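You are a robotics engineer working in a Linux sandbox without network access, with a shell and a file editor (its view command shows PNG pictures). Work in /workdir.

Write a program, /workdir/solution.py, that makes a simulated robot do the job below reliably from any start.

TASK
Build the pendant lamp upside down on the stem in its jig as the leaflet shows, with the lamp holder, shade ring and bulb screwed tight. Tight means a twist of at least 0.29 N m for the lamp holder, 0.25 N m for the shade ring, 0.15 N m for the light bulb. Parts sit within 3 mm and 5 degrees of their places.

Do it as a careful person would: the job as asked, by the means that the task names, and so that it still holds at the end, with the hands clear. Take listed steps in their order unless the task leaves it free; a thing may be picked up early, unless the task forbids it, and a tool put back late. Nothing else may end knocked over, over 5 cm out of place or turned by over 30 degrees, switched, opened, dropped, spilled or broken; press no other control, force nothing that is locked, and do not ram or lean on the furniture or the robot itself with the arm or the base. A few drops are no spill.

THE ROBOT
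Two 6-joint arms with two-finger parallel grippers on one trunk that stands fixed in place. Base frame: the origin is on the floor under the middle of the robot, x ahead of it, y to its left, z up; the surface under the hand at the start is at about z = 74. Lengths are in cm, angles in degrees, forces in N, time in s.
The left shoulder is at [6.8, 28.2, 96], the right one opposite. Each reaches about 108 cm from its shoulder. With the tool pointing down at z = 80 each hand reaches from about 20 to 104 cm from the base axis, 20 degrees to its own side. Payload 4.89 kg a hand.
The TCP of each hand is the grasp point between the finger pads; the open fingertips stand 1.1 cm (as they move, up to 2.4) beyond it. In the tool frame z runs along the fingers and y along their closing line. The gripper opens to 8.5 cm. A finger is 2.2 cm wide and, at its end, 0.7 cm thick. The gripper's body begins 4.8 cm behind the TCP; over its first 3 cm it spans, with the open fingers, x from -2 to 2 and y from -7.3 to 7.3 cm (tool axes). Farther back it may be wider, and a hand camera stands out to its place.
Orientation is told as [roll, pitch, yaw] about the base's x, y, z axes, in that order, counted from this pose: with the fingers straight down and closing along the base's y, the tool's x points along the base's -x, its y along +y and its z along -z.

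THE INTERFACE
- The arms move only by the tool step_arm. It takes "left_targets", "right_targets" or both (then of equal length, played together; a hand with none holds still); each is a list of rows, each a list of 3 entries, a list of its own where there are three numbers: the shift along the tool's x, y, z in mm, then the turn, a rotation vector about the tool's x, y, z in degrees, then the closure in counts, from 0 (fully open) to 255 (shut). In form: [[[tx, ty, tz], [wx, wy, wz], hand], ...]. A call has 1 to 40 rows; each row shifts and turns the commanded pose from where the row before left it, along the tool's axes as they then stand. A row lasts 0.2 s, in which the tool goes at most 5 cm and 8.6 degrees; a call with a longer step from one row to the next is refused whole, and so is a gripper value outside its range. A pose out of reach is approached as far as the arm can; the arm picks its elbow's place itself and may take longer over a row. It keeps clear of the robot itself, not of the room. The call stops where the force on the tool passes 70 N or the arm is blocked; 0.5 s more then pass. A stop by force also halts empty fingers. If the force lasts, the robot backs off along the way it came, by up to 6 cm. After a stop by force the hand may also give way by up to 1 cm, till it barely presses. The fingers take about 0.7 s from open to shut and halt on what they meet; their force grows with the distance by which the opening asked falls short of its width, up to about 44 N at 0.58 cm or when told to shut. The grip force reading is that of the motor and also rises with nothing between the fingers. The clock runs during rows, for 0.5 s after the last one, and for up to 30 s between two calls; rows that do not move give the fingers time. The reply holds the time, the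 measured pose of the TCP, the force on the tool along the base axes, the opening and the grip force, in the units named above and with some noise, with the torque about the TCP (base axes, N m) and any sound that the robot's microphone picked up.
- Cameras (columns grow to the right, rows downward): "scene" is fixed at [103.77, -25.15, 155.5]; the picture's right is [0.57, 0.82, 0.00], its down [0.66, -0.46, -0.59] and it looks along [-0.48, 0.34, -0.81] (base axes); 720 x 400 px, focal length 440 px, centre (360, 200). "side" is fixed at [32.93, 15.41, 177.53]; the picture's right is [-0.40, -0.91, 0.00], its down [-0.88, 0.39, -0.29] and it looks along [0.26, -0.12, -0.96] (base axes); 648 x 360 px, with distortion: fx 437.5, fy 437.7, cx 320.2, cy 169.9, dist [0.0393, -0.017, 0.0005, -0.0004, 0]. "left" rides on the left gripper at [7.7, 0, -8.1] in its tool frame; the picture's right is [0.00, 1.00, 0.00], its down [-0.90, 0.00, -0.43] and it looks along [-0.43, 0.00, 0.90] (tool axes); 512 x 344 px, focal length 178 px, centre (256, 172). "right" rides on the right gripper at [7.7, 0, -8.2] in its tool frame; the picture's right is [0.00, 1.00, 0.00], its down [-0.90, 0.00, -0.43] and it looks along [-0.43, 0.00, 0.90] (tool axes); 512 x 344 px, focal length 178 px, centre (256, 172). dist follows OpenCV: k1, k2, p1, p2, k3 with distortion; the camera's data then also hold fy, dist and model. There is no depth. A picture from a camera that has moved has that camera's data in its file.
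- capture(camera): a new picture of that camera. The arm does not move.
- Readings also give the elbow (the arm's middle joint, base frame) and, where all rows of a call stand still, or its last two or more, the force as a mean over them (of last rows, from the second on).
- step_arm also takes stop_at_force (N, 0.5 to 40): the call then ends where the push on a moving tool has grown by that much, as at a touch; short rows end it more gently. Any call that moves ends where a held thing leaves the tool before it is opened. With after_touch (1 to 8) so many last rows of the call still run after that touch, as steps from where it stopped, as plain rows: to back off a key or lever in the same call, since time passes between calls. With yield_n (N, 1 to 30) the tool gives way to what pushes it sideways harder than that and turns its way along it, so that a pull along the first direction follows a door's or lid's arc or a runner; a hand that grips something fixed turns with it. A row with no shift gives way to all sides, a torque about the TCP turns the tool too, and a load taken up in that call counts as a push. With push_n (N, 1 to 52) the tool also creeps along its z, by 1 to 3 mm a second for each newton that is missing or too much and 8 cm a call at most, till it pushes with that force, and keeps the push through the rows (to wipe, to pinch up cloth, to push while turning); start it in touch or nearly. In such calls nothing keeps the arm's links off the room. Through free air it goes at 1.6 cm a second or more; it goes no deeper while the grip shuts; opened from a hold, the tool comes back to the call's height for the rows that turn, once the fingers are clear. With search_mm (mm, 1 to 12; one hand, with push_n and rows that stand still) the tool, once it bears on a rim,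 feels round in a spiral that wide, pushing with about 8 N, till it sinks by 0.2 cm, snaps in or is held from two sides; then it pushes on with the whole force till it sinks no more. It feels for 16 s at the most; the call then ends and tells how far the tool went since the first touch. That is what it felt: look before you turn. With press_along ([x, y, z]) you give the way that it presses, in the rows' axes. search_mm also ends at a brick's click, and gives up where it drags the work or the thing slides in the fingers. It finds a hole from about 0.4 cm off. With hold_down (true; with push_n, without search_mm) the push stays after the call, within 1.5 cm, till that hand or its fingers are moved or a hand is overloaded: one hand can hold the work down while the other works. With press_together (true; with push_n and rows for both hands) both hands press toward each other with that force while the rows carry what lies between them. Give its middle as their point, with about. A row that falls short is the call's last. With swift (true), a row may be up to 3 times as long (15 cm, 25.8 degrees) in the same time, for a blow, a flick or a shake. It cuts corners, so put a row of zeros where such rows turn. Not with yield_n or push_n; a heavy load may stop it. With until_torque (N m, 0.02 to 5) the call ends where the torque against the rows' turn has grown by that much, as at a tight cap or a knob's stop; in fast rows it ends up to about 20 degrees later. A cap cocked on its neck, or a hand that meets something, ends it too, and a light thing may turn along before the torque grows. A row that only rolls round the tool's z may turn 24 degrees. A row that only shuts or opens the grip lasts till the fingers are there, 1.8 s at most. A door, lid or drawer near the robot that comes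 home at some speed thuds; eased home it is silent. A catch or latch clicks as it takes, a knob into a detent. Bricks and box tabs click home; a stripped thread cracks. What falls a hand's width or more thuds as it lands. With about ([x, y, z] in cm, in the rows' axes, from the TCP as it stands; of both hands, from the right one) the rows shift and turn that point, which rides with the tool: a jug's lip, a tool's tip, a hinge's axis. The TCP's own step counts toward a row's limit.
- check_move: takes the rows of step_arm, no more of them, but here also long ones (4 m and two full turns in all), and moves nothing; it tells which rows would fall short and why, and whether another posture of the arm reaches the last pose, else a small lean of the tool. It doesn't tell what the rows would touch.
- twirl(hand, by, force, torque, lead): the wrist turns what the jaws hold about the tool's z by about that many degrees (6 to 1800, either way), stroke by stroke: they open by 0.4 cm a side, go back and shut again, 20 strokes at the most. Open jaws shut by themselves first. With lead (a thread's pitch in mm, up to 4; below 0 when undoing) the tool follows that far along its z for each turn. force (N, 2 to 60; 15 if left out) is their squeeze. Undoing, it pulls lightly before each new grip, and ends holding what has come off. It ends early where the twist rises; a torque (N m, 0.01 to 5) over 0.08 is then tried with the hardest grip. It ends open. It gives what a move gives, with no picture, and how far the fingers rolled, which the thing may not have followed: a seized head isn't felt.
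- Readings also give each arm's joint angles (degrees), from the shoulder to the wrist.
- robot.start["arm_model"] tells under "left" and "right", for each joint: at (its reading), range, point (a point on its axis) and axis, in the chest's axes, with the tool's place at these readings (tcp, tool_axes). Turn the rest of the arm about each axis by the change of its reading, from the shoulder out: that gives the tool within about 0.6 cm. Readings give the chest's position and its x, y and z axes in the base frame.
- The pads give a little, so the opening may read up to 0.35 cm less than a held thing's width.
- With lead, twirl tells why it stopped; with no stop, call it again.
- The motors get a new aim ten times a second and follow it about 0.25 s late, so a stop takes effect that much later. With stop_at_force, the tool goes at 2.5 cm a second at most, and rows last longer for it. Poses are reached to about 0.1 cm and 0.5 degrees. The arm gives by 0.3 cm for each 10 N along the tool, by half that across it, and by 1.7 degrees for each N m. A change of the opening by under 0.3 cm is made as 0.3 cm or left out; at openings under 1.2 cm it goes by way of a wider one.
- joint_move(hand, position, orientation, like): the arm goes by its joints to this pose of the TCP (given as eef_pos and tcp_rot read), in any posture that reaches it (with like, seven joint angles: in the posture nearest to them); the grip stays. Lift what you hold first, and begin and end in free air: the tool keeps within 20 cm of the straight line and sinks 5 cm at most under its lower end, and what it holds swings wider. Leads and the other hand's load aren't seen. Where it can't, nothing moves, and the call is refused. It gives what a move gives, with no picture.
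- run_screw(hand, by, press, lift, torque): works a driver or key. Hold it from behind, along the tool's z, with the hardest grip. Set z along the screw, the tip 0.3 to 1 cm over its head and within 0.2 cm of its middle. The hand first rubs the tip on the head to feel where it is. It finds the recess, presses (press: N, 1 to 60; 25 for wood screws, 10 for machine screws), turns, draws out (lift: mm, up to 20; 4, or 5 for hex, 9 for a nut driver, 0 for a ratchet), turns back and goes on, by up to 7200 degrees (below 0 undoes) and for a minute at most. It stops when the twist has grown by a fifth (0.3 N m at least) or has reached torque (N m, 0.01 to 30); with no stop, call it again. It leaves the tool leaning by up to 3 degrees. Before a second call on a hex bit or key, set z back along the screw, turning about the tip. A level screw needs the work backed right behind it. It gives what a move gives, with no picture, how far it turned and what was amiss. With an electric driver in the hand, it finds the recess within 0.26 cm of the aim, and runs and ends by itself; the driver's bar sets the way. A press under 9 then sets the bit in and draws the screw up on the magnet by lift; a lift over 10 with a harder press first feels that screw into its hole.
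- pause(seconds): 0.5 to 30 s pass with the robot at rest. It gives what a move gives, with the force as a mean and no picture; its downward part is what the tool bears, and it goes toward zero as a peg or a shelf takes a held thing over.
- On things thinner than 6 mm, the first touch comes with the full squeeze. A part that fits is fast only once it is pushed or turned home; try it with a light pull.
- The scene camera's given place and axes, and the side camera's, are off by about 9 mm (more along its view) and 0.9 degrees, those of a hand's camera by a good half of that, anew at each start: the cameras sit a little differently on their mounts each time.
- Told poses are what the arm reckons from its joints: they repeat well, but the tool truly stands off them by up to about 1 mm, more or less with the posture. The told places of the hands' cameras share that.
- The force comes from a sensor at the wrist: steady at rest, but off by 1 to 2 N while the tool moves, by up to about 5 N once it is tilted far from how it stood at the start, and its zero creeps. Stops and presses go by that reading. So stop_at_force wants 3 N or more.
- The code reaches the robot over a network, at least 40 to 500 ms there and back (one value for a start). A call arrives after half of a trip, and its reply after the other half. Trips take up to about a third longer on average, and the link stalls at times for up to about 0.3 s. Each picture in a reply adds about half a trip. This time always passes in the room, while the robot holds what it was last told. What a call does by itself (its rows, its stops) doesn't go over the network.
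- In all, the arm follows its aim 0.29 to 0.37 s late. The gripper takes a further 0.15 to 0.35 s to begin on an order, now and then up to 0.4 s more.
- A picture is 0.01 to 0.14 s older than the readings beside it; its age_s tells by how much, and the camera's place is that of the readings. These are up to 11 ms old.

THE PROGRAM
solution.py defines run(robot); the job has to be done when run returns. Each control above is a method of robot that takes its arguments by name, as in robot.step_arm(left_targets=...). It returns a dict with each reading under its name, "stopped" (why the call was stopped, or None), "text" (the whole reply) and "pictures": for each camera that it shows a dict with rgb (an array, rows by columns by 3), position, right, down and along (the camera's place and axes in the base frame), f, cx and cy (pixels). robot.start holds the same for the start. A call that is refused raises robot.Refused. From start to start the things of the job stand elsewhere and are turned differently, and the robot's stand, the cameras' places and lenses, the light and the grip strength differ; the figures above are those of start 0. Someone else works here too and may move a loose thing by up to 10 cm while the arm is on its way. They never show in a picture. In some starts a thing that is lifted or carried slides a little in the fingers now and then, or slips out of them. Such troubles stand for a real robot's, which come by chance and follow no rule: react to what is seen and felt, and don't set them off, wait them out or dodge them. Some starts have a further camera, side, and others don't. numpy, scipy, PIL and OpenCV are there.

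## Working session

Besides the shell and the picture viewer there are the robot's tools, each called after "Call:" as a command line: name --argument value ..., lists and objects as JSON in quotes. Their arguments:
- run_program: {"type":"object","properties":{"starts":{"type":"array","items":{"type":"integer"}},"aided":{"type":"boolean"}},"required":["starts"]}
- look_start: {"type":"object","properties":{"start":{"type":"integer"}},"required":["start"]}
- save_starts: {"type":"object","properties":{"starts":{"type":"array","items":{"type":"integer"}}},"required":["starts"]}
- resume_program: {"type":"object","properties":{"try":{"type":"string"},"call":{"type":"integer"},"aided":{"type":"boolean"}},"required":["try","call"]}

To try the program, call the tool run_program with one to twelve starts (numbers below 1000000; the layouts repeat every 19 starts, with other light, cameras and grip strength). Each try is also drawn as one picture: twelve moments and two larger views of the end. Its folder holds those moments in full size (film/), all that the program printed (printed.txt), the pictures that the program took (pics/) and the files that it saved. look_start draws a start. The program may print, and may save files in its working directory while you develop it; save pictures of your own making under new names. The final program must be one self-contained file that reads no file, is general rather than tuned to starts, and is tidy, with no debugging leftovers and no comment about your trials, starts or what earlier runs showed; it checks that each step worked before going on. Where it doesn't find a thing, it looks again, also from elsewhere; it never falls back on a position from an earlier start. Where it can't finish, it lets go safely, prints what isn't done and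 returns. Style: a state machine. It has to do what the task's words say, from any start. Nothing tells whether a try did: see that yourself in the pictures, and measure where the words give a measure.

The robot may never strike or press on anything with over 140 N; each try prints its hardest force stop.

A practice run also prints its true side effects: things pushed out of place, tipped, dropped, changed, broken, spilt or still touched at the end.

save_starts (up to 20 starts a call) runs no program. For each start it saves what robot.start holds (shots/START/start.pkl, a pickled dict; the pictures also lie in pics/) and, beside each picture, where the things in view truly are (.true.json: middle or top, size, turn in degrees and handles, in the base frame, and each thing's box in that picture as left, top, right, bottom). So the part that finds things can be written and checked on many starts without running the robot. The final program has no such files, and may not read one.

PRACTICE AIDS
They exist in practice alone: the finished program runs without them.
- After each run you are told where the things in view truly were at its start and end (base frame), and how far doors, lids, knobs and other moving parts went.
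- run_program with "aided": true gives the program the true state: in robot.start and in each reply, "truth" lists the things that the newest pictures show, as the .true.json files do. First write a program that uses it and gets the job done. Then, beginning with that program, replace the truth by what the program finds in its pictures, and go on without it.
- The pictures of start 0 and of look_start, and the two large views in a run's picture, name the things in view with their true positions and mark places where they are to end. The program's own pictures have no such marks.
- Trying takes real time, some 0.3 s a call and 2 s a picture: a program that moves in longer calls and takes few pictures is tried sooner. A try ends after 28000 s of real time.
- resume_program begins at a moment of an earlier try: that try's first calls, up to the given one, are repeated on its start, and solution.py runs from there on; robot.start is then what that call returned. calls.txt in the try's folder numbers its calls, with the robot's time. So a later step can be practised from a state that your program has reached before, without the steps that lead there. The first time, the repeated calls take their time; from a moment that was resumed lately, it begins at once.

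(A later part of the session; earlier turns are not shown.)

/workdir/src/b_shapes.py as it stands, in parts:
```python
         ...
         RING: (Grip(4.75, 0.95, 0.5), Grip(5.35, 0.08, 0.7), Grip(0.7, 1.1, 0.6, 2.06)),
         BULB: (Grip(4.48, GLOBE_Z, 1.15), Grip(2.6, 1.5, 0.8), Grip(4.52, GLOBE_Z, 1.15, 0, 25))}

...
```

```bash
cd /workdir && sed -i 's/Grip(4.52, GLOBE_Z, 1.15, 0, 25)/Grip(4.48, GLOBE_Z, 1.15, 0, 25)/' src/b_shapes.py; for s in 15; do echo "=== $s"; grep -n -v "^   #\|LOOK\|^== \|cpu [0-9.]*$" runs/024_start$s/log.txt | cut -c1-190 | sed -n 12,150p; done
```

```text
=== 15
54:   found spacer mid [62.54 34.72 74.88] axis [-0. -0.  1.] tilt 0.0 m0.44
55:   found bulb mid [ 64.3  -22.89  75.93] axis [-0.2  -0.96  0.18] tilt 79.7 m0.53
59:   ERRAND left spacer mid [62.54 34.72 74.88] axis [-0. -0.  1.] tilt 0.0 m0.44 MOUNT yaw -0 lean 0 slant 0 width 2.4 open 4.6 cost 0.00/0.00
64:   REALIGN spacer mid [62.77 34.64 74.88] axis [0. 0. 1.] tilt 0.0 m0.44  ERR [ 0.07 -0.06 -0.02] truetilt 0 grasp 0.0
68:   REALIGN spacer mid [62.77 34.65 74.88] axis [0. 0. 1.] tilt 0.0 m0.44  ERR [ 0.07 -0.05 -0.02] truetilt 0 grasp 0.0
75:   LOAD [0.07 0.   1.78] moved [-0. -0.  0.] 0.1  ERR [ 0.03 -0.04 -0.06] truetilt 0
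80:   LOAD [0.07 0.   1.78] moved [-0. -0.  0.] 0.1  ERR [ 0.07 -0.05  0.08] truetilt 1
85:   LETGO height 4.68 seat 4.60
91:   BORNE True 1 spacer mid [61.99 -4.98 79.5 ] axis [0. 0. 1.] tilt 0.0 m0.67 moved [-0.01  0.01 -0.01]  ERR [-0.01  0.01  0.01] truetilt 0
92:>>> The spacer is in its place.
94:   ERRAND left cup mid [47.6   1.96 74.98] axis [-0.  0.  1.] tilt 0.0 m0.59 MOUNT yaw 0 lean 0 slant 0 width 5.8 open 8.0 cost 0.00/0.00
99:   REALIGN cup mid [47.8   2.   74.98] axis [0. 0. 1.] tilt 0.0 m0.59  ERR [ 0.    0.   -0.02] truetilt 0 grasp 0.0
103:   REALIGN cup mid [47.81  2.01 74.98] axis [0. 0. 1.] tilt 0.0 m0.59  ERR [ 0.01  0.01 -0.02] truetilt 0 grasp 0.0
110:   LOAD [-0.03  0.    1.39] moved [-0. -0. -0.] 0.1  ERR [-0.02 -0.    0.01] truetilt 0
114:   LOAD [-0.03  0.    1.39] moved [-0. -0. -0.] 0.1  ERR [ 0.01 -0.05 -0.07] truetilt 0
120:   LETGO height 6.50 seat 6.40
126:   BORNE True 1 cup mid [61.99 -5.05 81.38] axis [ 0. -0.  1.] tilt 0.2 m0.64 moved [ 0.02 -0.05 -0.03]  ERR [-0.03  0.01  0.01] truetilt 0
127:>>> The cup is in its place.
130:   ERRAND right lamp holder mid [ 49.63 -41.85  76.98] axis [0. 0. 1.] tilt 0.0 m0.49 MOUNT yaw -0 lean 0 slant 0 width 3.8 open 6.0 cost 0.00/0.00
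135:   BORNE False 1 lamp holder mid [ 48.81 -42.18  76.95] axis [-0.17 -0.07  0.98] tilt 10.6 m0.17 moved [-0.    0.   -0.01]  ERR [ -0.59 -67.18  -0.04] truetilt 0
136:>>> PICK: the lamp holder is no longer where it was
154:   STRAY lamp holder [48.54 24.72 76.95] [ 84.58 -30.64  87.82] [49.17 23.02 79.71]
166:   STRAY lamp holder [48.54 24.72 76.95] [ 85.57 -31.17  86.53] [49.17 23.02 79.71]
178:   TRACKED lamp holder mid [49.35 25.05 76.97] axis [-0.  0.  1.] tilt 0.0 m0.71  ERR [-0.05  0.05 -0.03] truetilt 0
181:   ERRAND left lamp holder mid [49.35 25.05 76.97] axis [-0.  0.  1.] tilt 0.0 m0.71 MOUNT yaw 0 lean 0 slant 0 width 3.8 open 6.0 cost 0.00/0.00
186:   REALIGN lamp holder mid [49.42 25.02 76.98] axis [-0. -0.  1.] tilt 0.0 m0.71  ERR [ 0.02  0.02 -0.02] truetilt 0 grasp 0.0
190:   REALIGN lamp holder mid [49.43 25.01 76.97] axis [-0. -0.  1.] tilt 0.0 m0.71  ERR [ 0.03  0.01 -0.03] truetilt 0 grasp 0.0
197:   LOAD [-0.06  0.    3.03] moved [-0.  0. -0.] 0.1  ERR [ 0.05 -0.01 -0.1 ] truetilt 0
201:   LOAD [-0.23 -0.02  3.16] moved [-0.17 -0.02  0.13] 0.0  ERR [-0.13  0.17 -0.21] truetilt 0
245:   LETGO height 6.45 seat 6.70
251:   BORNE True 1 lamp holder mid [62.02 -5.02 83.7 ] axis [-0.  0.  1.] tilt 0.2 m0.60 moved [ 0.06 -0.02 -0.01]  ERR [-0.03  0.01  0.01] truetilt 0
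252:>>> The lamp holder is in its place.
256:   ERRAND right washer mid [ 56.95 -20.75  74.18] axis [0. 0. 1.] tilt 0.0 m0.74 MOUNT yaw -0 lean 0 slant 0 width 5.5 open 7.7 cost 0.00/0.00
261:   REALIGN washer mid [ 57.03 -20.71  74.18] axis [-0.  0.  1.] tilt 0.0 m0.74  ERR [-0.17 -0.01 -0.02] truetilt 0 grasp 0.0
265:   REALIGN washer mid [ 57.07 -20.72  74.19] axis [-0.  0.  1.] tilt 0.0 m0.74  ERR [-0.13 -0.02 -0.01] truetilt 0 grasp 0.0
272:   LOAD [0.14 0.01 1.84] moved [-0.01 -0.    0.  ] 0.2  ERR [-0.16  0.07  0.02] truetilt 0
277:   LOAD [0.14 0.01 1.84] moved [-0.  0.  0.] 0.1  ERR [-0.06  0.1  -0.04] truetilt 0
283:   LETGO height 9.13 seat 9.05
289:   BORNE True 1 washer mid [61.81 -4.95 83.18] axis [-0.  0.  1.] tilt 0.1 m0.70 moved [-0.08 -0.02 -0.03]  ERR [-0.01  0.06 -0.09] truetilt 0
290:>>> The washer is in its place.
292:   ERRAND right bulb mid [ 64.3  -22.89  75.93] axis [-0.2  -0.96  0.18] tilt 79.7 m0.53 STAND yaw -69 lean 34 slant 46 width 4.5 open 6.7 cost 2.85/4.00
298:   REALIGN bulb mid [ 64.29 -22.91  75.93] axis [-0.2  -0.96  0.18] tilt 79.7 m0.53  ERR [-0.11  0.09  0.03] truetilt 80 grasp 4.0
302:   REALIGN bulb mid [ 64.3  -22.9   75.93] axis [-0.2  -0.96  0.18] tilt 79.7 m0.53  ERR [-0.1   0.1   0.03] truetilt 80 grasp 4.0
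309:   LOAD [1.05 0.54 2.18] moved [ 0.09 -0.15 -0.03] 5.0  ERR [-0.09  0.05  0.1 ] truetilt 80
313:   LOAD [1.04 0.54 2.18] moved [-0.01 -0.    0.  ] 0.1  ERR [-0.07  0.11  0.02] truetilt 4
320:   LETGO height 0.65 seat 9.45
327:   BORNE True 1 bulb mid [ 62.37 -34.97  78.25] axis [0. 0. 1.] tilt 0.0 m0.59 moved [-0.07 -0.04 -0.07]  ERR [-0.06  0.07  0.03] truetilt 0
330:   ERRAND left shade mid [68.49 18.3  75.78] axis [0. 0. 1.] tilt 0.0 m0.71 MOUNT yaw 0 lean 18 slant 18 width 0.6 open 2.8 cost 3.24/3.37
335:   REALIGN shade mid [68.66 18.29 75.78] axis [ 0. -0.  1.] tilt 0.0 m0.71  ERR [ 0.06 -0.01 -0.02] truetilt 0 grasp 3.4
340:   REALIGN shade mid [68.65 18.26 75.8 ] axis [0. 0. 1.] tilt 0.1 m0.71  ERR [ 0.05 -0.04 -0.  ] truetilt 0 grasp 3.4
347:   LOAD [ 0.55 -7.09  4.61] moved [ 0.46 -0.   -0.1 ] 1.1  ERR [0.04 0.02 0.03] truetilt 1
351:   LOAD [ 0.54 -7.1   4.6 ] moved [-0.02 -0.01 -0.01] 0.2  ERR [0.07 0.01 0.08] truetilt 1
356:   LETGO height 9.42 seat 9.45
362:   BORNE True 1 shade mid [61.92 -5.07 85.28] axis [ 0. -0.  1.] tilt 0.3 m0.73 moved [-0.05 -0.08  0.02]  ERR [ 0.07  0.01 -0.04] truetilt 0
363:>>> The shade is in its place.
367:   ERRAND right washer mid [ 51.46 -32.68  74.97] axis [ 0.01 -0.01  1.  ] tilt 0.8 m0.82 MOUNT yaw -60 lean 1 slant 0 width 5.5 open 7.7 cost 0.00/0.60
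372:   REALIGN washer mid [ 51.52 -32.55  74.99] axis [-0.01  0.01  1.  ] tilt 0.6 m0.82  ERR [-0.08  0.05 -0.01] truetilt 0 grasp 0.6
376:   REALIGN washer mid [ 51.51 -32.54  75.08] axis [ 0. -0.  1.] tilt 0.2 m0.82  ERR [-0.09  0.06  0.08] truetilt 0 grasp 0.6
382:>>> PICK: the fingers did not close on the washer
401:   STRAY washer [ 51.76 -31.14  76.09] [ 53.09 -29.92  81.39]
413:   TRACKED washer mid [ 53.38 -31.4   74.93] axis [0.29 0.01 0.96] tilt 16.8 m0.96  ERR [-0.02  0.1  -0.07] truetilt 16
416:   ERRAND right washer mid [ 53.38 -31.4   74.93] axis [0.29 0.01 0.96] tilt 16.8 m0.96 MOUNT yaw -39 lean 17 slant 0 width 5.5 open 7.7 cost 0.00/0.50
421:   REALIGN washer mid [ 53.34 -31.41  74.96] axis [0.29 0.02 0.96] tilt 16.8 m0.96  ERR [-0.06  0.09 -0.04] truetilt 16 grasp 0.5
425:   REALIGN washer mid [ 53.36 -31.4   75.04] axis [0.3  0.01 0.95] tilt 17.4 m0.96  ERR [-0.04  0.1   0.04] truetilt 16 grasp 0.5
432:   LOAD [-0.03 -0.01  1.8 ] moved [-0.  0. -0.] 0.2  ERR [-0.1   0.11  0.07] truetilt 16
436:   LOAD [-0.03 -0.01  1.8 ] moved [-0.  0. -0.] 0.1  ERR [-0.09  0.06  0.02] truetilt 1
442:   LETGO height 9.90 seat 9.78
448:   BORNE True 1 washer mid [61.88 -4.88 83.95] axis [ 0. -0.  1.] tilt 0.0 m0.90 moved [-0.01  0.06  0.01]  ERR [-0.11 -0.04 -0.06] truetilt 0
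449:>>> The washer is in its place.
451:   ERRAND right shade ring mid [ 49.61 -42.26  74.73] axis [0. 0. 1.] tilt 0.0 m0.73 MOUNT yaw -0 lean 0 slant 0 width 4.8 open 7.0 cost 0.00/0.03
457:   REALIGN shade ring mid [ 49.59 -42.02  74.73] axis [-0.  0.  1.] tilt 0.0 m0.73  ERR [-0.01  0.08  0.03] truetilt 0 grasp 1.0
461:   BORNE False 1 shade ring mid [ 49.6  -42.01  74.67] axis [-0.01  0.    1.  ] tilt 0.6 m0.00 moved [-0. -0. -0.]  ERR [ 0.7   9.99 -0.03] truetilt 0
462:>>> PICK: the shade ring is no longer where it was
480:   STRAY shade ring [ 48.99 -51.12  75.38] [ 49.23 -48.26  80.66] [ 85.3  -30.53  87.56] [ 48.02 -53.75  75.  ]
492:   TRACKED shade ring mid [ 48.89 -51.99  74.74] axis [0. 0. 1.] tilt 0.0 m0.79  ERR [-0.01  0.01  0.04] truetilt 0
495:   ERRAND right shade ring mid [ 48.89 -51.99  74.74] axis [0. 0. 1.] tilt 0.0 m0.79 MOUNT yaw -0 lean 0 slant 0 width 4.8 open 7.0 cost 0.00/0.00
500:   REALIGN shade ring mid [ 48.87 -51.99  74.73] axis [-0. -0.  1.] tilt 0.0 m0.79  ERR [-0.03  0.01  0.03] truetilt 0 grasp 0.0
504:   REALIGN shade ring mid [ 48.89 -52.    74.73] axis [ 0. -0.  1.] tilt 0.0 m0.79  ERR [-0.01 -0.    0.03] truetilt 0 grasp 0.0
511:   LOAD [ 0.13 -0.01  1.74] moved [-0. -0.  0.] 0.1  ERR [-0.14  0.04 -0.04] truetilt 0
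513:   INJECTED DROP of shade ring at [ 48.86 -51.96  77.16] -> [59.59, -12.87, 91.0] row 37 of 40
515:>>> MOUNT: the shade ring has slipped out of the fingers
534:   STRAY shade ring [ 54.98 -16.23  74.72] [ 84.54 -30.64  87.86] [ 54.93 -13.36  74.92]
546:   TRACKED shade ring mid [ 55.34 -15.34  74.74] axis [0. 0. 1.] tilt 0.0 m0.51 
549:   ERRAND right shade ring mid [ 55.34 -15.34  74.74] axis [0. 0. 1.] tilt 0.0 m0.51 MOUNT yaw 20 lean 10 slant 10 width 4.8 open 7.0 cost 1.00/1.24
554:   REALIGN shade ring mid [ 55.3  -15.32  74.73] axis [0. 0. 1.] tilt 0.0 m0.51  grasp 1.2
558:   REALIGN shade ring mid [ 55.32 -15.3   74.73] axis [0. 0. 1.] tilt 0.0 m0.51  grasp 1.2
564:>>> PICK: the fingers did not close on the shade ring
583:   STRAY shade ring [ 54.33 -16.06  75.65] [ 85.1  -31.32  86.6 ]
595:   TRACKED shade ring mid [ 54.98 -15.54  74.73] axis [-0. -0.  1.] tilt 0.0 m0.47  ERR [-0.12 -0.04  0.03] truetilt 180
598:   ERRAND right shade ring mid [ 54.98 -15.54  74.73] axis [-0. -0.  1.] tilt 0.0 m0.47 MOUNT yaw 50 lean 10 slant 10 width 4.8 open 7.0 cost 1.00/1.54
603:   REALIGN shade ring mid [ 55.18 -15.21  74.73] axis [0. 0. 1.] tilt 0.0 m0.47  ERR [0.08 0.29 0.03] truetilt 180 grasp 1.5
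607:   REALIGN shade ring mid [ 55.2  -15.21  74.73] axis [0. 0. 1.] tilt 0.0 m0.47  ERR [0.1  0.29 0.03] truetilt 180 grasp 1.5
613:>>> PICK: the fingers did not close on the shade ring
631:   STRAY shade ring [ 54.18 -14.22  75.07] [ 85.29 -30.46  87.59] [ 53.33 -16.96  74.6 ]
643:   TRACKED shade ring mid [ 54.96 -15.46  74.72] axis [ 0.  0. -1.] tilt 180.0 m0.77  ERR [-0.14  0.04  0.02] truetilt 180
646:   ERRAND right shade ring mid [ 54.96 -15.46  74.72] axis [ 0.  0. -1.] tilt 180.0 m0.77 PUT_DOWN yaw -100 lean 60 slant 120 width 5.3 open 7.5 cost 4.21/6.65
651:   REALIGN shade ring mid [ 55.   -15.46  74.73] axis [ 0.  0. -1.] tilt 180.0 m0.77  ERR [-0.1   0.04  0.03] truetilt 180 grasp 6.7
655:   REALIGN shade ring mid [ 54.99 -15.48  74.74] axis [ 0.  0. -1.] tilt 180.0 m0.77  ERR [-0.11  0.02  0.04] truetilt 180 grasp 6.7
662:   LOAD [-0.5  -0.    1.93] moved [-0.  0. -0.] 0.1  ERR [-0.04 -0.05  0.01] truetilt 180
666:   LOAD [-0.96 -0.01  1.75] moved [-0.46 -0.   -0.18] 1.6  ERR [-0.01  0.03 -0.07] truetilt 62
669:   LOAD [-0.97 -0.    1.75] moved [-0.  0. -0.] 0.1  ERR [ 0.01  0.01 -0.01] truetilt 63
672:   LETGO height 2.39 seat 10.18
691:   STRAY shade ring [ 57.82 -24.81  74.81] [ 84.47 -30.69  87.84]
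703:   TRACKED shade ring mid [ 58.31 -24.67  74.72] axis [0. 0. 1.] tilt 0.0 m0.81  ERR [-0.09  0.03  0.02] truetilt 0
706:   ERRAND right shade ring mid [ 58.31 -24.67  74.72] axis [0. 0. 1.] tilt 0.0 m0.81 MOUNT yaw -0 lean 0 slant 0 width 4.8 open 7.0 cost 0.00/0.00
711:   REALIGN shade ring mid [ 58.29 -24.69  74.73] axis [-0.  0.  1.] tilt 0.0 m0.81  ERR [-0.11  0.01  0.03] truetilt 0 grasp 0.0
715:   REALIGN shade ring mid [ 58.31 -24.68  74.73] axis [-0.  0.  1.] tilt 0.0 m0.81  ERR [-0.09  0.02  0.03] truetilt 0 grasp 0.0
722:   LOAD [ 0.05 -0.    1.83] moved [-0. -0.  0.] 0.1  ERR [-0.13  0.11  0.01] truetilt 0
724:   INJECTED DROP of shade ring at [ 58.27 -24.69  77.21] -> [61.31, -7.39, 91.09] row 23 of 27
726:>>> MOUNT: the shade ring has slipped out of the fingers
744:   STRAY shade ring [60.94 -8.58 84.99]
756:   TRACKED shade ring mid [61.27 -7.74 86.15] axis [-0.15 -0.68  0.72] tilt 43.8 m0.72  ERR [-0.13  0.06 -0.05] truetilt 43
759:   ERRAND right shade ring mid [61.27 -7.74 86.15] axis [-0.15 -0.68  0.72] tilt 43.8 m0.72 MOUNT yaw 77 lean 34 slant 10 width 4.8 open 7.0 cost 1.00/3.86
764:   REALIGN shade ring mid [61.32 -7.71 86.11] axis [-0.14 -0.66  0.74] tilt 42.2 m0.72  ERR [-0.08  0.09 -0.09] truetilt 43 grasp 3.5
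768:   REALIGN shade ring mid [61.34 -7.69 86.1 ] axis [-0.13 -0.66  0.74] tilt 42.0 m0.72  ERR [-0.06  0.11 -0.1 ] truetilt 43 grasp 3.5
775:   LOAD [ 0.03 -0.    1.9 ] moved [-0. -0.  0.] 0.0  ERR [-0.08  0.03 -0.14] truetilt 43
779:   LOAD [ 0.03 -0.    1.9 ] moved [ 0. -0. -0.] 0.1  ERR [-0.04  0.01  0.  ] truetilt 1
829:   LETGO height 10.10 seat 10.18
835:   BORNE True 1 shade ring mid [61.93 -4.96 84.89] axis [0. 0. 1.] tilt 0.1 m0.83 moved [ 0.04 -0.02  0.  ]  ERR [-0.11  0.06 -0.01] truetilt 0
836:>>> The shade ring is in its place.
838:   ERRAND right bulb mid [ 62.44 -34.93  78.33] axis [0. 0. 1.] tilt 0.0 m1.00 STAND yaw 0 lean 25 slant 25 width 4.5 open 6.7 cost 2.25/2.50
843:   REALIGN bulb mid [ 62.34 -35.03  78.32] axis [0.   0.01 1.  ] tilt 0.5 m1.00  ERR [-0.16 -0.03  0.02] truetilt 0 grasp 2.5
848:   REALIGN bulb mid [ 62.38 -35.    78.25] axis [0.01 0.01 1.  ] tilt 0.8 m1.00  ERR [-0.12  0.   -0.05] truetilt 0 grasp 2.5
855:   LOAD [ 0.05 -0.64  2.55] moved [-0.01  0.05  0.08] 2.2  ERR [-0.01  0.02 -0.07] truetilt 1
859:   LOAD [ 0.04 -0.64  2.55] moved [-0. -0. -0.] 0.1  ERR [-0.12  0.01 -0.11] truetilt 2
865:   LETGO height 0.37 seat 10.72
871:   BORNE True 1 bulb mid [ 62.39 -34.97  78.3 ] axis [0. 0. 1.] tilt 0.1 m0.68 moved [-0.05 -0.04 -0.03]  ERR [-0.06  0.07  0.03] truetilt 0
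873:   ERRAND right bulb mid [ 62.44 -34.93  78.33] axis [0. 0. 1.] tilt 0.0 m1.00 STAND yaw 0 lean 25 slant 25 width 4.5 open 6.7 cost 2.25/2.50
878:   REALIGN bulb mid [ 62.38 -34.98  78.32] axis [0.01 0.   1.  ] tilt 0.5 m1.00  ERR [-0.12  0.02  0.02] truetilt 0 grasp 2.5
882:   REALIGN bulb mid [ 62.41 -34.97  78.27] axis [0.01 0.01 1.  ] tilt 0.7 m1.00  ERR [-0.09  0.03 -0.03] truetilt 0 grasp 2.5
888:>>> PICK: the bulb has slipped out of the fingers
906:   STRAY bulb [ 62.29 -33.67  80.24] [ 84.16 -45.57  86.17] [ 81.66 -37.57  88.12] [ 85.59 -47.19  81.58]
918:   TRACKED bulb mid [ 62.15 -34.14  78.33] axis [-0.09  0.34  0.94] tilt 20.7 m0.67  ERR [-0.05 -0.04  0.03] truetilt 18
921:   ERRAND right bulb mid [ 62.15 -34.14  78.33] axis [-0.09  0.34  0.94] tilt 20.7 m0.67 STAND yaw 5 lean 6 slant 25 width 4.5 open 6.7 cost 2.25/2.32
926:   REALIGN bulb mid [ 62.11 -34.11  78.34] axis [-0.07  0.31  0.95] tilt 18.3 m0.67  ERR [-0.09 -0.01  0.04] truetilt 18 grasp 2.3
930:   REALIGN bulb mid [ 62.12 -34.09  78.33] axis [-0.07  0.3   0.95] tilt 18.0 m0.67  ERR [-0.08  0.01  0.03] truetilt 18 grasp 2.3
936:>>> PICK: the bulb has slipped out of the fingers
954:   STRAY bulb [ 52.5  -33.7   77.13] [ 83.88 -49.08  84.78] [ 38.58 -27.1   82.85] [60.76 56.09 88.6 ] [ 80.92 -47.3   87.99] [ 85.24 -50.15  80.53]
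966:   TRACKED bulb mid [ 52.77 -33.77  76.51] axis [-0.94  0.32  0.13] tilt 82.4 m0.69  ERR [-0.03  0.03 -0.09] truetilt 83
```

```bash
cd /workdir && for s in 16; do echo "=== $s"; grep -n -B32 -A25 "no room" runs/024_start$s/log.txt | cut -c1-220; done
```

```text
=== 16
316-   #245 573s l n2  [52.04, 46.0, 107.97] [-0.2, 0.0, -0.1] F[-0.1, 0.7, 0.3] T[-0.1, -0.04, 0.02] g8.52/0  
317-   ERRAND right washer mid [ 54.45 -33.41  74.61] axis [ 0.1  -0.11  0.99] tilt 8.7 m0.90 MOUNT yaw -8 lean 9 slant 0 width 5.5 open 7.7 cost 0.00/0.11
318-== pick (call 246, 573s, step 5)
319-   #247 577s r n12  [55.61, -34.55, 85.4] [5.9, 6.4, -7.3] F[0.2, -0.7, 1.3] T[0.08, 0.01, -0.01] g8.47/0  
320-   #248 579s r n1  [55.62, -34.56, 85.41] [5.8, 6.4, -7.3] F[0.1, -0.6, 1.1] T[0.06, 0.0, 0.0] g8.47/0  
321-   LOOK 46
322-   REALIGN washer mid [ 54.62 -33.42  74.17] axis [ 0. -0.  1.] tilt 0.0 m0.90  ERR [ 0.02  0.08 -0.53] truetilt 10 grasp 0.1
323-   #250 581s r n1  [55.62, -34.56, 85.41] [5.8, 6.4, -7.3] F[0.3, -0.8, 0.9] T[0.09, 0.03, 0.0] g7.68/0  
324-   #251 583s r n5  [54.66, -33.29, 79.15] [0.3, -0.2, -7.6] F[0.3, -0.5, 0.7] T[0.07, 0.02, 0.0] g7.68/0  
325-   #252 585s r n2  [54.59, -33.48, 78.97] [-0.1, 0.0, -8.1] F[0.2, -0.3, 0.9] T[0.06, 0.03, 0.02] g7.68/0  
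326-   LOOK 47
327-   REALIGN washer mid [ 54.57 -33.48  74.58] axis [ 0.11 -0.13  0.99] tilt 9.9 m0.90  ERR [-0.03  0.02 -0.12] truetilt 10 grasp 0.1
328-   #254 587s r n1  [54.59, -33.47, 78.98] [-0.1, 0.0, -8.1] F[0.3, -0.3, 0.8] T[0.05, 0.04, 0.01] g7.68/0  
329-   #255 589s r n3  [54.95, -34.03, 78.35] [6.4, 7.1, -7.6] F[0.6, -0.6, 1.0] T[0.07, 0.08, 0.0] g7.68/0  
330-   #256 592s r n7 {'stop_at_force': 6} [54.81, -33.85, 76.38] [6.4, 7.1, -7.6] F[0.4, -1.0, 1.1] T[0.11, 0.03, -0.01] g7.68/0  
331-   #257 594s r n1  [54.77, -33.78, 76.47] [6.4, 7.4, -7.7] F[0.7, -0.4, 3.8] T[0.05, 0.08, 0.0] g5.47/36  
332-   #258 596s r n5 {'stop_at_force': 12} [54.77, -33.79, 78.84] [6.4, 7.4, -7.7] F[0.5, -0.7, -0.3] T[0.12, 0.07, 0.0] g5.47/35  
333-   LOOK 48
334-   LOAD [-0.01  0.    1.92] moved [ 0. -0.  0.] 0.1  ERR [ 0.06 -0.04 -0.05] truetilt 10
335-== mount (call 259, 596s, step 5)
336-   #261 606s r n35  [62.1, -0.01, 90.66] [0.0, -0.1, -10.0] F[0.3, -0.6, 0.7] T[0.1, 0.03, 0.0] g5.47/36  
337-   #262 608s r n2  [61.95, -0.04, 90.76] [0.0, -0.1, -10.0] F[0.1, -0.7, 0.7] T[0.12, 0.02, 0.01] g5.47/35  
338-   LOOK 49
339-   LOAD [-0.01  0.    1.92] moved [-0. -0. -0.] 0.0  ERR [ 0.06 -0.04 -0.06] truetilt 0
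340-   #265 611s r n2  [61.95, -0.04, 90.76] [0.0, -0.1, -10.0] F[0.0, -0.9, 0.6] T[0.15, 0.01, 0.0] g5.47/36  
341-   #266 613s r n3  [61.98, -0.02, 89.27] [0.0, -0.1, -10.0] F[0.3, -0.7, 1.0] T[0.1, 0.01, 0.01] g5.47/36  
342-   #267 616s r n28 {'stop_at_force': 4} [61.96, -0.01, 87.8] [0.0, -0.1, -10.0] F[1.1, -0.2, 2.6] T[0.06, 0.06, 0.01] g5.47/36 STOP 
343-   #268 621s r n3 {'push_n': 5, 'search_mm': 3} [61.96, 0.01, 87.8] [-0.2, -0.1, -10.3] F[-0.3, -0.8, 2.3] T[0.1, 0.07, -0.01] g5.47/36 STOP the right tool went since the first touch: [0.01, 0.01, 0.01] | stopped in 
344-   #269 624s r n8 {'stop_at_force': 15} [61.91, 0.01, 90.74] [-0.3, -0.1, -10.2] F[0.4, -1.0, 0.3] T[0.15, 0.04, 0.02] g5.47/36  
345-   #271 627s r n4  [61.96, 0.01, 91.75] [-0.3, -0.1, -10.2] F[0.2, -0.7, 0.1] T[0.11, 0.03, 0.02] g5.47/36  
346-   LOOK 50
347-   LOAD [0.14 0.01 1.68] moved [ 0.15  0.01 -0.24] 19.6  ERR [-0.08  0.04  0.17] truetilt 23
348:>>> MOUNT: there is no room to put the washer in its place
349-== recover (call 272, 627s, step 5)
350-== put_down (call 272, 627s, step 5)
351-   #274 635s r n25  [48.61, 14.85, 77.9] [0.2, 19.5, -9.7] F[0.7, -1.0, 1.1] T[0.14, 0.04, -0.03] g5.47/36  
352-   LOOK 51
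353-   LOAD [0.14 0.01 1.68] moved [-0.  0.  0.] 0.1  ERR [-0.07 -0.02  0.17] truetilt 3
354-   #277 638s r n2  [48.61, 14.85, 77.9] [0.1, 19.5, -9.7] F[0.6, -1.0, 1.1] T[0.14, 0.03, -0.03] g5.47/36  
355-   #278 642s r n19 {'stop_at_force': 3} [48.62, 14.84, 76.25] [0.1, 19.5, -9.7] F[0.4, -0.7, 1.8] T[0.11, -0.02, -0.03] g5.47/36 STOP 
356-   LETGO height 0.56 seat 9.78
357-   #279 644s r n1  [48.62, 14.84, 76.25] [0.1, 19.5, -9.7] F[0.5, -0.8, 1.6] T[0.11, -0.01, -0.03] g6.77/0  
358-   #280 646s r n7  [51.65, 14.36, 84.74] [0.1, 19.5, -9.7] F[0.4, -0.4, 1.1] T[0.06, 0.03, 0.0] g6.77/0  
359-== survey (call 280, 646s, step 5)
360-   #281 650s r n15  [55.02, -11.89, 108.16] [-0.1, 0.0, 24.7] F[0.6, -0.2, 0.7] T[0.03, 0.08, 0.01] g6.77/0  
361-   #282 652s r n2  [54.95, -11.96, 107.94] [-0.1, 0.0, 25.2] F[0.4, 0.0, 0.9] T[0.0, 0.05, 0.01] g6.77/0  
362-   #283 654s r n1  [54.95, -11.95, 107.95] [-0.1, 0.0, 25.2] F[0.2, -0.3, 0.9] T[0.05, 0.02, 0.0] g8.52/0  
363-   LOOK 52
364-   #285 658s r n10  [55.05, -35.98, 108.0] [-0.1, 0.0, 25.2] F[0.4, -0.4, 0.8] T[0.06, 0.06, 0.01] g8.52/0  
365-   #286 659s r n1  [55.04, -35.98, 108.01] [-0.1, 0.0, 25.2] F[0.4, -0.2, 0.9] T[0.04, 0.05, 0.01] g8.52/0  
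366-   LOOK 53
367-   #288 662s r n7  [52.07, -45.99, 108.0] [0.0, 0.0, 0.4] F[0.5, -0.4, 0.6] T[0.05, 0.08, 0.0] g8.52/0  
368-   #289 665s l n7  [54.97, 35.99, 108.0] [-0.2, 0.2, -25.1] F[-0.3, 0.5, 0.3] T[-0.06, -0.03, -0.01] g8.52/0  
369-   #290 666s l n1  [54.96, 36.0, 108.0] [-0.2, 0.1, -25.1] F[-0.4, 0.6, 0.1] T[-0.08, -0.04, -0.01] g8.52/0  
370-   LOOK 54
371-   #292 670s l n10  [54.98, 11.92, 108.17] [-0.2, 0.2, -25.1] F[-0.1, 0.6, 0.1] T[-0.07, -0.01, 0.01] g8.52/0  
372-   #293 671s l n2  [54.96, 12.11, 107.95] [-0.3, -0.3, -25.1] F[-0.4, 0.4, 0.6] T[-0.04, -0.07, 0.02] g8.52/0  
373-   #294 673s l n1  [54.96, 12.11, 107.96] [-0.3, -0.3, -25.1] F[-0.3, 0.5, 0.6] T[-0.07, -0.03, 0.02] g8.52/0  
```

```bash
cd /workdir && for f in runs/0{19,2?}_start*/log.txt; do awk -v f=$f '/^== mount|^== stand/{st=$0} /search_mm/{print f, st; print "    " prev; print "    " $0; getline; print "    " $0} {prev=$0}' $f; done | cut -c1-330 | sed 's/runs\///; s/\/log.txt//' | head -90; sed -n 376,383p runs/024_start15/log.txt | cut -c1-200; grep -n NEAR runs/024_start15/log.txt | cut -c1-200
```

```text
019_start39 == mount (call 146, 249s, step 2)
       #153 260s l n11 {'stop_at_force': 4} [62.08, -5.02, 87.66] [-0.2, 0.4, 120.2] F[0.1, -0.3, 0.5] T[0.03, 0.01, 0.01] g3.77/22 STOP 
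       #154 266s l n3 {'push_n': 5, 'search_mm': 3} [61.97, -4.95, 87.31] [0.1, 0.1, 120.2] F[-0.5, -0.7, 0.4] T[0.03, -0.05, 0.01] g3.77/22 STOP the left tool went since the first touch: [-0.08, 0.06, -0.36] | stopped in row 3 (left hand): it sank and bears again, or is held from two sides; the commanded pose is now the measure
    == screw (call 154, 266s, step 2)
019_start39 == stand (call 228, 444s, step 4)
       #242 459s r n17 {'stop_at_force': 4} [62.36, -34.7, 81.44] [-19.0, -1.4, 0.5] F[0.5, -0.6, 0.3] T[0.1, 0.08, -0.02] g4.40/20 STOP 
       #243 466s r n3 {'push_n': 5, 'search_mm': 3} [62.3, -34.71, 78.99] [-20.0, -4.0, -0.1] F[0.9, -0.8, 1.7] T[0.12, 0.16, -0.03] g4.48/21 STOP the right tool went since the first touch: [-0.06, -0.01, -2.4] | stopped in row 3 (right hand): it sank and bears again, or is held from two sides; the commanded pose is now the meas
       LETGO height -1.23 seat 9.45
019_start39 == mount (call 577, 1054s, step 6)
       #587 1070s r n19 {'stop_at_force': 4} [62.17, -5.08, 88.99] [0.0, 1.4, 120.0] F[1.0, -0.5, 1.4] T[0.04, 0.2, -0.02] g4.66/22 STOP 
       #588 1075s r n3 {'push_n': 5, 'search_mm': 3} [62.01, -4.99, 87.76] [0.0, 1.5, 119.9] F[2.0, 0.6, 1.1] T[-0.09, 0.34, -0.03] g4.62/20 STOP the right tool went since the first touch: [-0.15, 0.09, -1.23] | stopped in row 3 (right hand): it sank and bears again, or is held from two sides; the commanded pose is now the measu
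    == screw (call 588, 1075s, step 6)
019_start42 == mount (call 158, 344s, step 3)
       #165 360s r n33 {'stop_at_force': 4} [61.85, 0.07, 86.26] [0.1, 0.1, -0.1] F[-0.4, -3.1, 1.8] T[-0.05, 0.2, -0.06] g3.80/27 STOP 
       #166 378s r n3 {'push_n': 5, 'search_mm': 3} [61.85, 0.08, 86.25] [0.0, -0.1, -1.3] F[-14.2, -13.0, 9.2] T[0.07, -0.05, 0.34] g3.80/43  the right tool went since the first touch: [0.0, 0.01, -0.01]
       #167 380s r n7  [61.88, 0.08, 86.73] [-0.6, 1.0, -1.7] F[3.9, 2.0, -6.6] T[-0.24, -0.02, 0.0] g3.84/44 STOP stops so far: 1, the hardest at 70 N | stopped in row 7 (right hand): the force on the tool passed its limit at 70 N (the readings are from after the stop); the commanded pose is now the measured one
020_start1 == mount (call 308, 626s, step 6)
       #315 641s r n19 {'stop_at_force': 4} [62.12, -4.98, 89.19] [-0.4, 0.2, 119.9] F[-0.1, 0.6, 1.2] T[-0.07, 0.02, 0.01] g4.67/38 STOP 
       #316 645s r n3 {'push_n': 5, 'search_mm': 3} [62.05, -5.06, 87.9] [-0.5, 0.3, 119.9] F[-0.6, 0.3, 1.1] T[-0.04, -0.02, 0.01] g4.64/37 STOP the right tool went since the first touch: [-0.07, -0.07, -1.29] | stopped in row 3 (right hand): it sank and bears again, or is held from two sides; the commanded pose is now the meas
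    == screw (call 316, 645s, step 6)
020_start1 == mount (call 372, 796s, step 7)
       #386 818s r n14 {'stop_at_force': 4} [62.36, -5.4, 93.13] [2.3, -15.9, 119.7] F[0.7, 0.4, 2.2] T[-0.15, 0.05, 0.04] g4.48/18 STOP 
       #387 835s r n3 {'push_n': 5, 'search_mm': 3} [62.24, -5.27, 92.42] [2.4, -15.9, 120.2] F[0.2, 0.6, 1.5] T[-0.11, 0.06, 0.03] g4.45/18 STOP the right tool went since the first touch: [-0.14, 0.15, -0.72] | stopped in row 3 (right hand): it sank and bears again, or is held from two sides; the commanded pose is now the measu
    == screw (call 387, 835s, step 7)
020_start11 == stand (call 246, 449s, step 4)
       #256 462s r n17 {'stop_at_force': 4} [62.04, -35.09, 81.6] [-0.1, -34.9, 0.3] F[-0.4, 0.3, 1.2] T[-0.06, 0.04, 0.02] g4.43/18 STOP stops so far: 1, the hardest at 70 N
       #257 466s r n3 {'push_n': 5, 'search_mm': 3} [62.03, -34.98, 80.68] [0.2, -35.0, 0.1] F[-1.4, -0.2, 1.5] T[0.01, 0.0, 0.06] g4.43/17 STOP the right tool went since the first touch: [-0.1, 0.11, -0.88] | stops so far: 1, the hardest at 70 N | stopped in row 3 (right hand): it sank and bears again, or is held from two sides
       LETGO height 0.49 seat 9.45
020_start14 == mount (call 105, 194s, step 2)
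       #115 208s l n11 {'stop_at_force': 4} [62.0, -4.88, 88.25] [0.0, 0.8, 119.8] F[-1.3, 0.7, 1.1] T[-0.04, -0.1, 0.0] g3.71/35 STOP 
       #116 215s l n3 {'push_n': 5, 'search_mm': 3} [61.97, -4.89, 87.96] [0.0, 0.6, 119.9] F[0.2, 0.1, 1.6] T[0.0, -0.03, 0.02] g3.71/34 STOP the left tool went since the first touch: [-0.05, 0.02, -0.27] | stopped in row 3 (left hand): it sank and bears again, or is held from two sides; the commanded pose is now the measured o
    == screw (call 116, 215s, step 2)
020_start14 == mount (call 164, 351s, step 3)
       #171 365s r n33 {'stop_at_force': 4} [62.3, -4.93, 88.1] [0.5, -0.2, 0.0] F[0.2, -0.2, 0.2] T[-0.01, 0.0, 0.01] g5.47/35 STOP 
       #172 372s r n3 {'push_n': 5, 'search_mm': 3} [62.31, -5.07, 87.91] [0.7, -0.3, -0.6] F[-0.2, 0.4, 0.8] T[-0.07, -0.01, 0.0] g5.47/35 STOP the right tool went since the first touch: [0.02, -0.12, -0.19] | stopped in row 3 (right hand): it sank and bears again, or is held from two sides; the commanded pose is now the measur
       #173 374s r n8 {'stop_at_force': 15} [62.28, -5.14, 90.78] [0.7, -0.3, -0.6] F[-0.2, -0.2, -0.5] T[0.0, -0.01, -0.01] g5.47/34  
020_start14 == mount (call 164, 351s, step 3)
       #183 387s r n33 {'stop_at_force': 4} [61.31, -4.97, 87.77] [0.1, -25.0, 0.0] F[0.4, 0.3, 0.4] T[-0.1, 0.11, -0.01] g5.47/35 STOP 
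       #184 391s r n3 {'push_n': 5, 'search_mm': 4} [61.32, -5.01, 87.66] [0.8, -25.5, -0.9] F[1.6, 0.3, 0.4] T[-0.09, 0.15, -0.01] g5.47/35 STOP the right tool went since the first touch: [0.01, -0.03, -0.05] | stopped in row 3 (right hand): it sank and bears again, or is held from two sides; the commanded pose is now the measu
       #185 394s r n11 {'stop_at_force': 15} [61.33, -5.07, 91.72] [0.8, -25.4, -0.9] F[0.6, -0.2, -0.3] T[-0.02, 0.1, 0.0] g5.47/35  
020_start14 == mount (call 164, 351s, step 3)
       #195 406s r n33 {'stop_at_force': 4} [62.13, -5.07, 88.58] [0.3, -6.8, -0.2] F[0.3, 0.1, 0.7] T[-0.05, 0.07, 0.01] g5.44/34 STOP 
       #196 410s r n3 {'push_n': 5, 'search_mm': 5} [62.0, -4.99, 87.81] [0.0, -6.3, -0.2] F[-0.2, -0.3, 0.6] T[0.01, 0.0, 0.03] g5.44/33 STOP the right tool went since the first touch: [-0.16, 0.06, -0.77] | stopped in row 3 (right hand): it sank and bears again, or is held from two sides; the commanded pose is now the measured
       #197 413s r n12 {'stop_at_force': 15} [62.0, -5.03, 92.53] [0.0, -6.3, -0.2] F[0.1, 0.1, -0.3] T[-0.05, 0.03, 0.0] g5.44/33  
020_start3 == mount (call 55, 99s, step 0)
       #62 110s r n28 {'stop_at_force': 4} [62.16, -4.93, 83.25] [0.2, 1.8, -0.1] F[0.7, 0.3, 1.1] T[-0.08, -0.06, 0.01] g2.24/31 STOP 
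       #63 116s r n3 {'push_n': 5, 'search_mm': 3} [62.23, -5.0, 81.32] [0.3, 2.1, -0.2] F[-0.3, -0.2, 0.7] T[-0.02, -0.03, 0.01] g2.24/31 STOP the right tool went since the first touch: [0.06, -0.04, -1.91] | stopped in row 3 (right hand): it sank and bears again, or is held from two sides; the commanded pose is now the measure
       LETGO height 4.51 seat 4.60
020_start39 == mount (call 91, 162s, step 0)
       #98 174s r n28 {'stop_at_force': 4} [61.95, -5.05, 83.22] [0.1, -0.7, 0.0] F[0.7, -0.3, 1.3] T[0.09, 0.17, 0.0] g2.26/22 STOP 
       #99 179s r n3 {'push_n': 5, 'search_mm': 3} [61.98, -5.04, 81.26] [0.1, -0.8, 0.0] F[1.0, 0.2, 0.5] T[-0.05, 0.18, 0.01] g2.26/22 STOP the right tool went since the first touch: [0.01, 0.02, -1.94] | stopped in row 3 (right hand): it sank and bears again, or is held from two sides; the commanded pose is now the measured o
       LETGO height 4.71 seat 4.60
020_start42 == stand (call 243, 502s, step 4)
       #250 514s r n17 {'stop_at_force': 4} [63.06, -29.89, 82.02] [-0.2, 39.6, -0.3] F[1.5, 0.5, -0.4] T[-0.15, 0.29, 0.13] g4.44/16 STOP 
       #251 520s r n3 {'push_n': 5, 'search_mm': 3} [63.14, -30.05, 80.94] [-0.8, 40.0, 0.5] F[0.8, 0.4, -0.2] T[-0.05, 0.18, 0.06] g4.44/17 STOP the right tool went since the first touch: [0.07, -0.13, -1.04] | stopped in row 3 (right hand): it sank and bears again, or is held from two sides; the commanded pose is now the measu
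       LETGO height 0.19 seat 9.45
020_start42 == mount (call 375, 775s, step 5)
       #382 789s r n28 {'stop_at_force': 4} [61.83, 0.16, 88.53] [0.6, 0.0, 0.3] F[0.1, 0.3, 0.4] T[0.01, 0.03, 0.02] g5.48/43 STOP 
       #383 796s r n3 {'push_n': 5, 'search_mm': 3} [61.94, 0.13, 85.83] [0.2, -0.1, 0.3] F[-0.2, 0.1, 0.6] T[0.0, 0.02, 0.01] g5.48/44 STOP the right tool went since the first touch: [0.11, -0.02, -2.7] | stopped in row 3 (right hand): it sank and bears again, or is held from two sides; the commanded pose is now the measured on
       LETGO height 9.76 seat 9.78
020_start6 == mount (call 93, 172s, step 0)
       #100 184s r n28 {'stop_at_force': 4} [61.91, 0.0, 83.32] [0.0, 0.1, 0.0] F[1.3, 1.1, -0.9] T[-0.1, 0.02, 0.01] g2.18/38 STOP 
       #101 191s r n3 {'push_n': 5, 'search_mm': 3} [61.99, 0.05, 81.41] [-0.1, 0.1, 0.0] F[-0.2, 0.3, 0.7] T[-0.09, 0.02, 0.02] g2.18/39 STOP the right tool went since the first touch: [0.09, 0.08, 0.0] | stopped in row 3 (right hand): it sank and bears again, or is held from two sides; the commanded pose is now the measured on
       LETGO height 4.65 seat 4.60
020_start8 == mount (call 305, 545s, step 5)
       #312 560s r n28 {'stop_at_force': 4} [62.2, -14.94, 86.83] [-0.2, -0.2, 60.0] F[-0.2, 0.8, -0.4] T[-0.06, -0.04, 0.0] g5.47/28 STOP 
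       #313 563s r n3 {'push_n': 5, 'search_mm': 3} [62.15, -14.97, 85.94] [-0.2, -0.2, 60.0] F[0.2, 0.7, -0.5] T[-0.05, 0.06, 0.01] g5.47/28 STOP the right tool went since the first touch: [-0.05, -0.07, -0.89] | stopped in row 3 (right hand): it sank and bears again, or is held from two sides; the commanded pose is now the mea
       LETGO height 9.85 seat 9.78
023_start2 == mount (call 121, 218s, step 0)
       #131 235s r n28 {'stop_at_force': 4} [61.7, 5.03, 84.32] [0.1, -1.7, 0.1] F[0.0, -0.1, 1.4] T[0.05, 0.01, 0.03] g2.31/30 STOP 
       #132 241s r n3 {'push_n': 5, 'search_mm': 3} [61.91, 5.05, 82.75] [-0.3, -1.8, -0.3] F[1.4, 0.5, -1.2] T[0.03, 0.07, 0.01] g2.20/29 STOP the right tool went since the first touch: [0.23, 0.02, -1.56] | stopped in row 3 (right hand): it sank and bears again, or is held from two sides; the commanded pose is now the measured
       #133 244s r n10 {'stop_at_force': 15} [61.9, 5.06, 86.53] [-0.2, -2.1, -0.3] F[-0.1, -0.3, 0.0] T[0.09, -0.02, -0.01] g2.20/30  
023_start2 == mount (call 121, 218s, step 0)
       #142 256s r n29 {'stop_at_force': 4} [61.91, 5.04, 83.15] [0.1, -1.6, 0.2] F[0.0, 0.0, 0.1] T[0.0, -0.07, 0.02] g2.20/30 STOP 
       #143 262s r n3 {'push_n': 5, 'search_mm': 4} [61.96, 4.99, 81.33] [0.4, -0.3, 0.2] F[0.5, -0.2, 1.6] T[0.03, 0.0, 0.03] g2.20/29 STOP the right tool went since the first touch: [0.06, -0.05, -1.56] | stopped in row 3 (right hand): it sank and bears again, or is held from two sides; the commanded pose is now the measured o
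       LETGO height 4.48 seat 4.60
023_start4 == mount (call 98, 169s, step 0)
       #107 180s l n28 {'stop_at_force': 4} [61.98, -0.02, 83.45] [0.4, 0.4, -89.8] F[0.3, -0.2, 0.1] T[0.01, 0.02, 0.04] g2.40/28 STOP 
       #108 186s l n3 {'push_n': 5, 'search_mm': 3} [62.07, -0.1, 81.53] [-0.1, 0.3, -90.3] F[-0.4, -0.2, 0.2] T[0.03, -0.01, 0.01] g2.40/28 STOP the left tool went since the first touch: [0.09, -0.08, -1.94] | stopped in row 3 (left hand): it sank and bears again, or is held from two sides; the commanded pose is now the measure
       LETGO height 4.64 seat 4.60
023_start5 == mount (call 97, 176s, step 0)
       #106 187s l n28 {'stop_at_force': 4} [61.81, -4.86, 84.6] [-0.3, -0.2, -69.7] F[0.1, 0.1, 0.2] T[-0.01, 0.02, 0.0] g2.41/28 STOP 
       #107 191s l n3 {'push_n': 5, 'search_mm': 3} [61.87, -4.9, 83.49] [-0.1, -0.4, -69.7] F[0.9, -0.3, 0.3] T[0.02, 0.03, 0.0] g2.41/29 STOP the left tool went since the first touch: [0.06, -0.07, -1.11] | stopped in row 3 (left hand): it sank and bears again, or is held from two sides; the commanded pose is now the measured 
       #108 193s l n8 {'stop_at_force': 15} [61.82, -4.91, 86.57] [-0.1, -0.4, -69.7] F[0.1, -0.1, -0.9] T[0.01, 0.02, -0.01] g2.41/28  
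023_start7 == mount (call 362, 610s, step 2)
       #370 622s l n11 {'stop_at_force': 4} [62.06, -5.1, 87.71] [0.0, 1.1, 120.0] F[0.0, -0.9, -0.5] T[0.09, -0.04, 0.02] g3.84/44 STOP 
       #371 628s l n3 {'push_n': 5, 'search_mm': 3} [61.99, -5.0, 87.4] [0.1, 0.8, 120.0] F[1.0, -1.4, -0.9] T[0.11, 0.09, 0.0] g3.84/44 STOP the left tool went since the first touch: [-0.06, 0.09, -0.32] | stopped in row 3 (left hand): it sank and bears again, or is held from two sides; the commanded pose is now the measured on
    == screw (call 371, 628s, step 2)
023_start7 == stand (call 498, 883s, step 4)
       #507 897s r n17 {'stop_at_force': 4} [61.53, -34.98, 81.13] [0.3, -46.9, -0.4] F[-0.6, 0.7, 1.7] T[-0.06, 0.1, -0.09] g4.40/16 STOP 
   REALIGN washer mid [ 51.51 -32.54  75.08] axis [ 0. -0.  1.] tilt 0.2 m0.82  ERR [-0.09  0.06  0.08] truetilt 0 grasp 0.6
   #295 582s r n1  [51.38, -32.55, 79.94] [-0.2, -0.5, -59.6] F[-0.2, -0.8, 0.5] T[0.11, -0.02, 0.01] g7.68/0  
   #296 583s r n2  [51.4, -32.56, 78.99] [-0.1, 0.3, -59.6] F[0.3, -0.2, -0.1] T[0.04, 0.05, 0.03] g7.68/0  
   #297 586s r n7 {'stop_at_force': 6} [51.43, -32.54, 76.93] [-0.1, 0.3, -59.6] F[0.0, -0.2, 0.4] T[0.02, 0.0, 0.02] g7.68/0  
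   #298 587s r n1  [51.4, -32.54, 77.2] [0.1, 0.3, -59.6] F[-0.4, -1.2, 2.0] T[0.15, -0.02, 0.01] g0.97/30 STOP stopped in row 1 (right hand): the held thing left the tool; the commanded pose is now t
   #299 589s r n1  [51.39, -32.55, 77.2] [0.1, 0.4, -59.6] F[-0.2, -1.1, 0.4] T[0.14, -0.01, 0.01] g7.72/0  
>>> PICK: the fingers did not close on the washer
== recover (call 299, 589s, step 5)
165:   NEAR 0 [ 84.58 -30.64  87.82] None  cpu 14.0
177:   NEAR 1 [49.17 23.02 79.71] lamp holder mid [49.36 25.03 76.93] axis [-0.    0.01  1.  ] tilt 0.4 m0.71  ERR [-0.04  0.03 -0.07] truetilt 0 cpu 13.9
412:   NEAR 2 [ 51.76 -31.14  76.09] washer mid [ 53.38 -31.4   74.93] axis [0.29 0.01 0.96] tilt 16.8 m0.96  ERR [-0.02  0.1  -0.07] truetilt 16 cpu 3.8
491:   NEAR 3 [ 49.23 -48.26  80.66] shade ring mid [ 48.89 -51.99  74.74] axis [0.   0.01 1.  ] tilt 0.5 m0.79  ERR [-0.01  0.01  0.04] truetilt 0 cpu 13.4
545:   NEAR 4 [ 54.93 -13.36  74.92] shade ring mid [ 55.18 -15.44  74.94] axis [0.11 0.03 0.99] tilt 6.3 m0.56  cpu 6.1
594:   NEAR 5 [ 54.33 -16.06  75.65] shade ring mid [ 54.99 -15.54  75.16] axis [0.04 0.12 0.99] tilt 7.2 m0.56  ERR [-0.11 -0.04  0.46] truetilt 180 cpu 6.3
642:   NEAR 6 [ 54.18 -14.22  75.07] shade ring mid [ 54.97 -15.46  74.71] axis [ 0.01  0.01 -1.  ] tilt 179.4 m0.76  ERR [-0.13  0.04  0.01] truetilt 180 cpu 13.6
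702:   NEAR 7 [ 57.82 -24.81  74.81] shade ring mid [ 58.31 -24.67  74.7 ] axis [0.01 0.01 1.  ] tilt 0.8 m0.81  ERR [-0.09  0.03  0.  ] truetilt 0 cpu 6.3
755:   NEAR 8 [60.94 -8.58 84.99] shade ring mid [61.27 -7.74 86.15] axis [-0.15 -0.68  0.72] tilt 43.8 m0.72  ERR [-0.13  0.06 -0.05] truetilt 43 cpu 13.7
917:   NEAR 9 [ 62.29 -33.67  80.24] bulb mid [ 62.15 -34.14  78.33] axis [-0.09  0.34  0.94] tilt 20.7 m0.67  ERR [-0.05 -0.04  0.03] truetilt 18 cpu 10.2
965:   NEAR 10 [ 52.5  -33.7   77.13] bulb mid [ 52.77 -33.77  76.51] axis [-0.94  0.32  0.13] tilt 82.4 m0.69  ERR [-0.03  0.03 -0.09] truetilt 83 cpu 10.3
1083:   NEAR 11 [ 62.27 -33.56  79.85] bulb mid [ 62.12 -34.07  78.29] axis [-0.07  0.31  0.95] tilt 18.4 m0.72  ERR [-0.08  0.03 -0.01] truetilt 18 cpu 10.2
```

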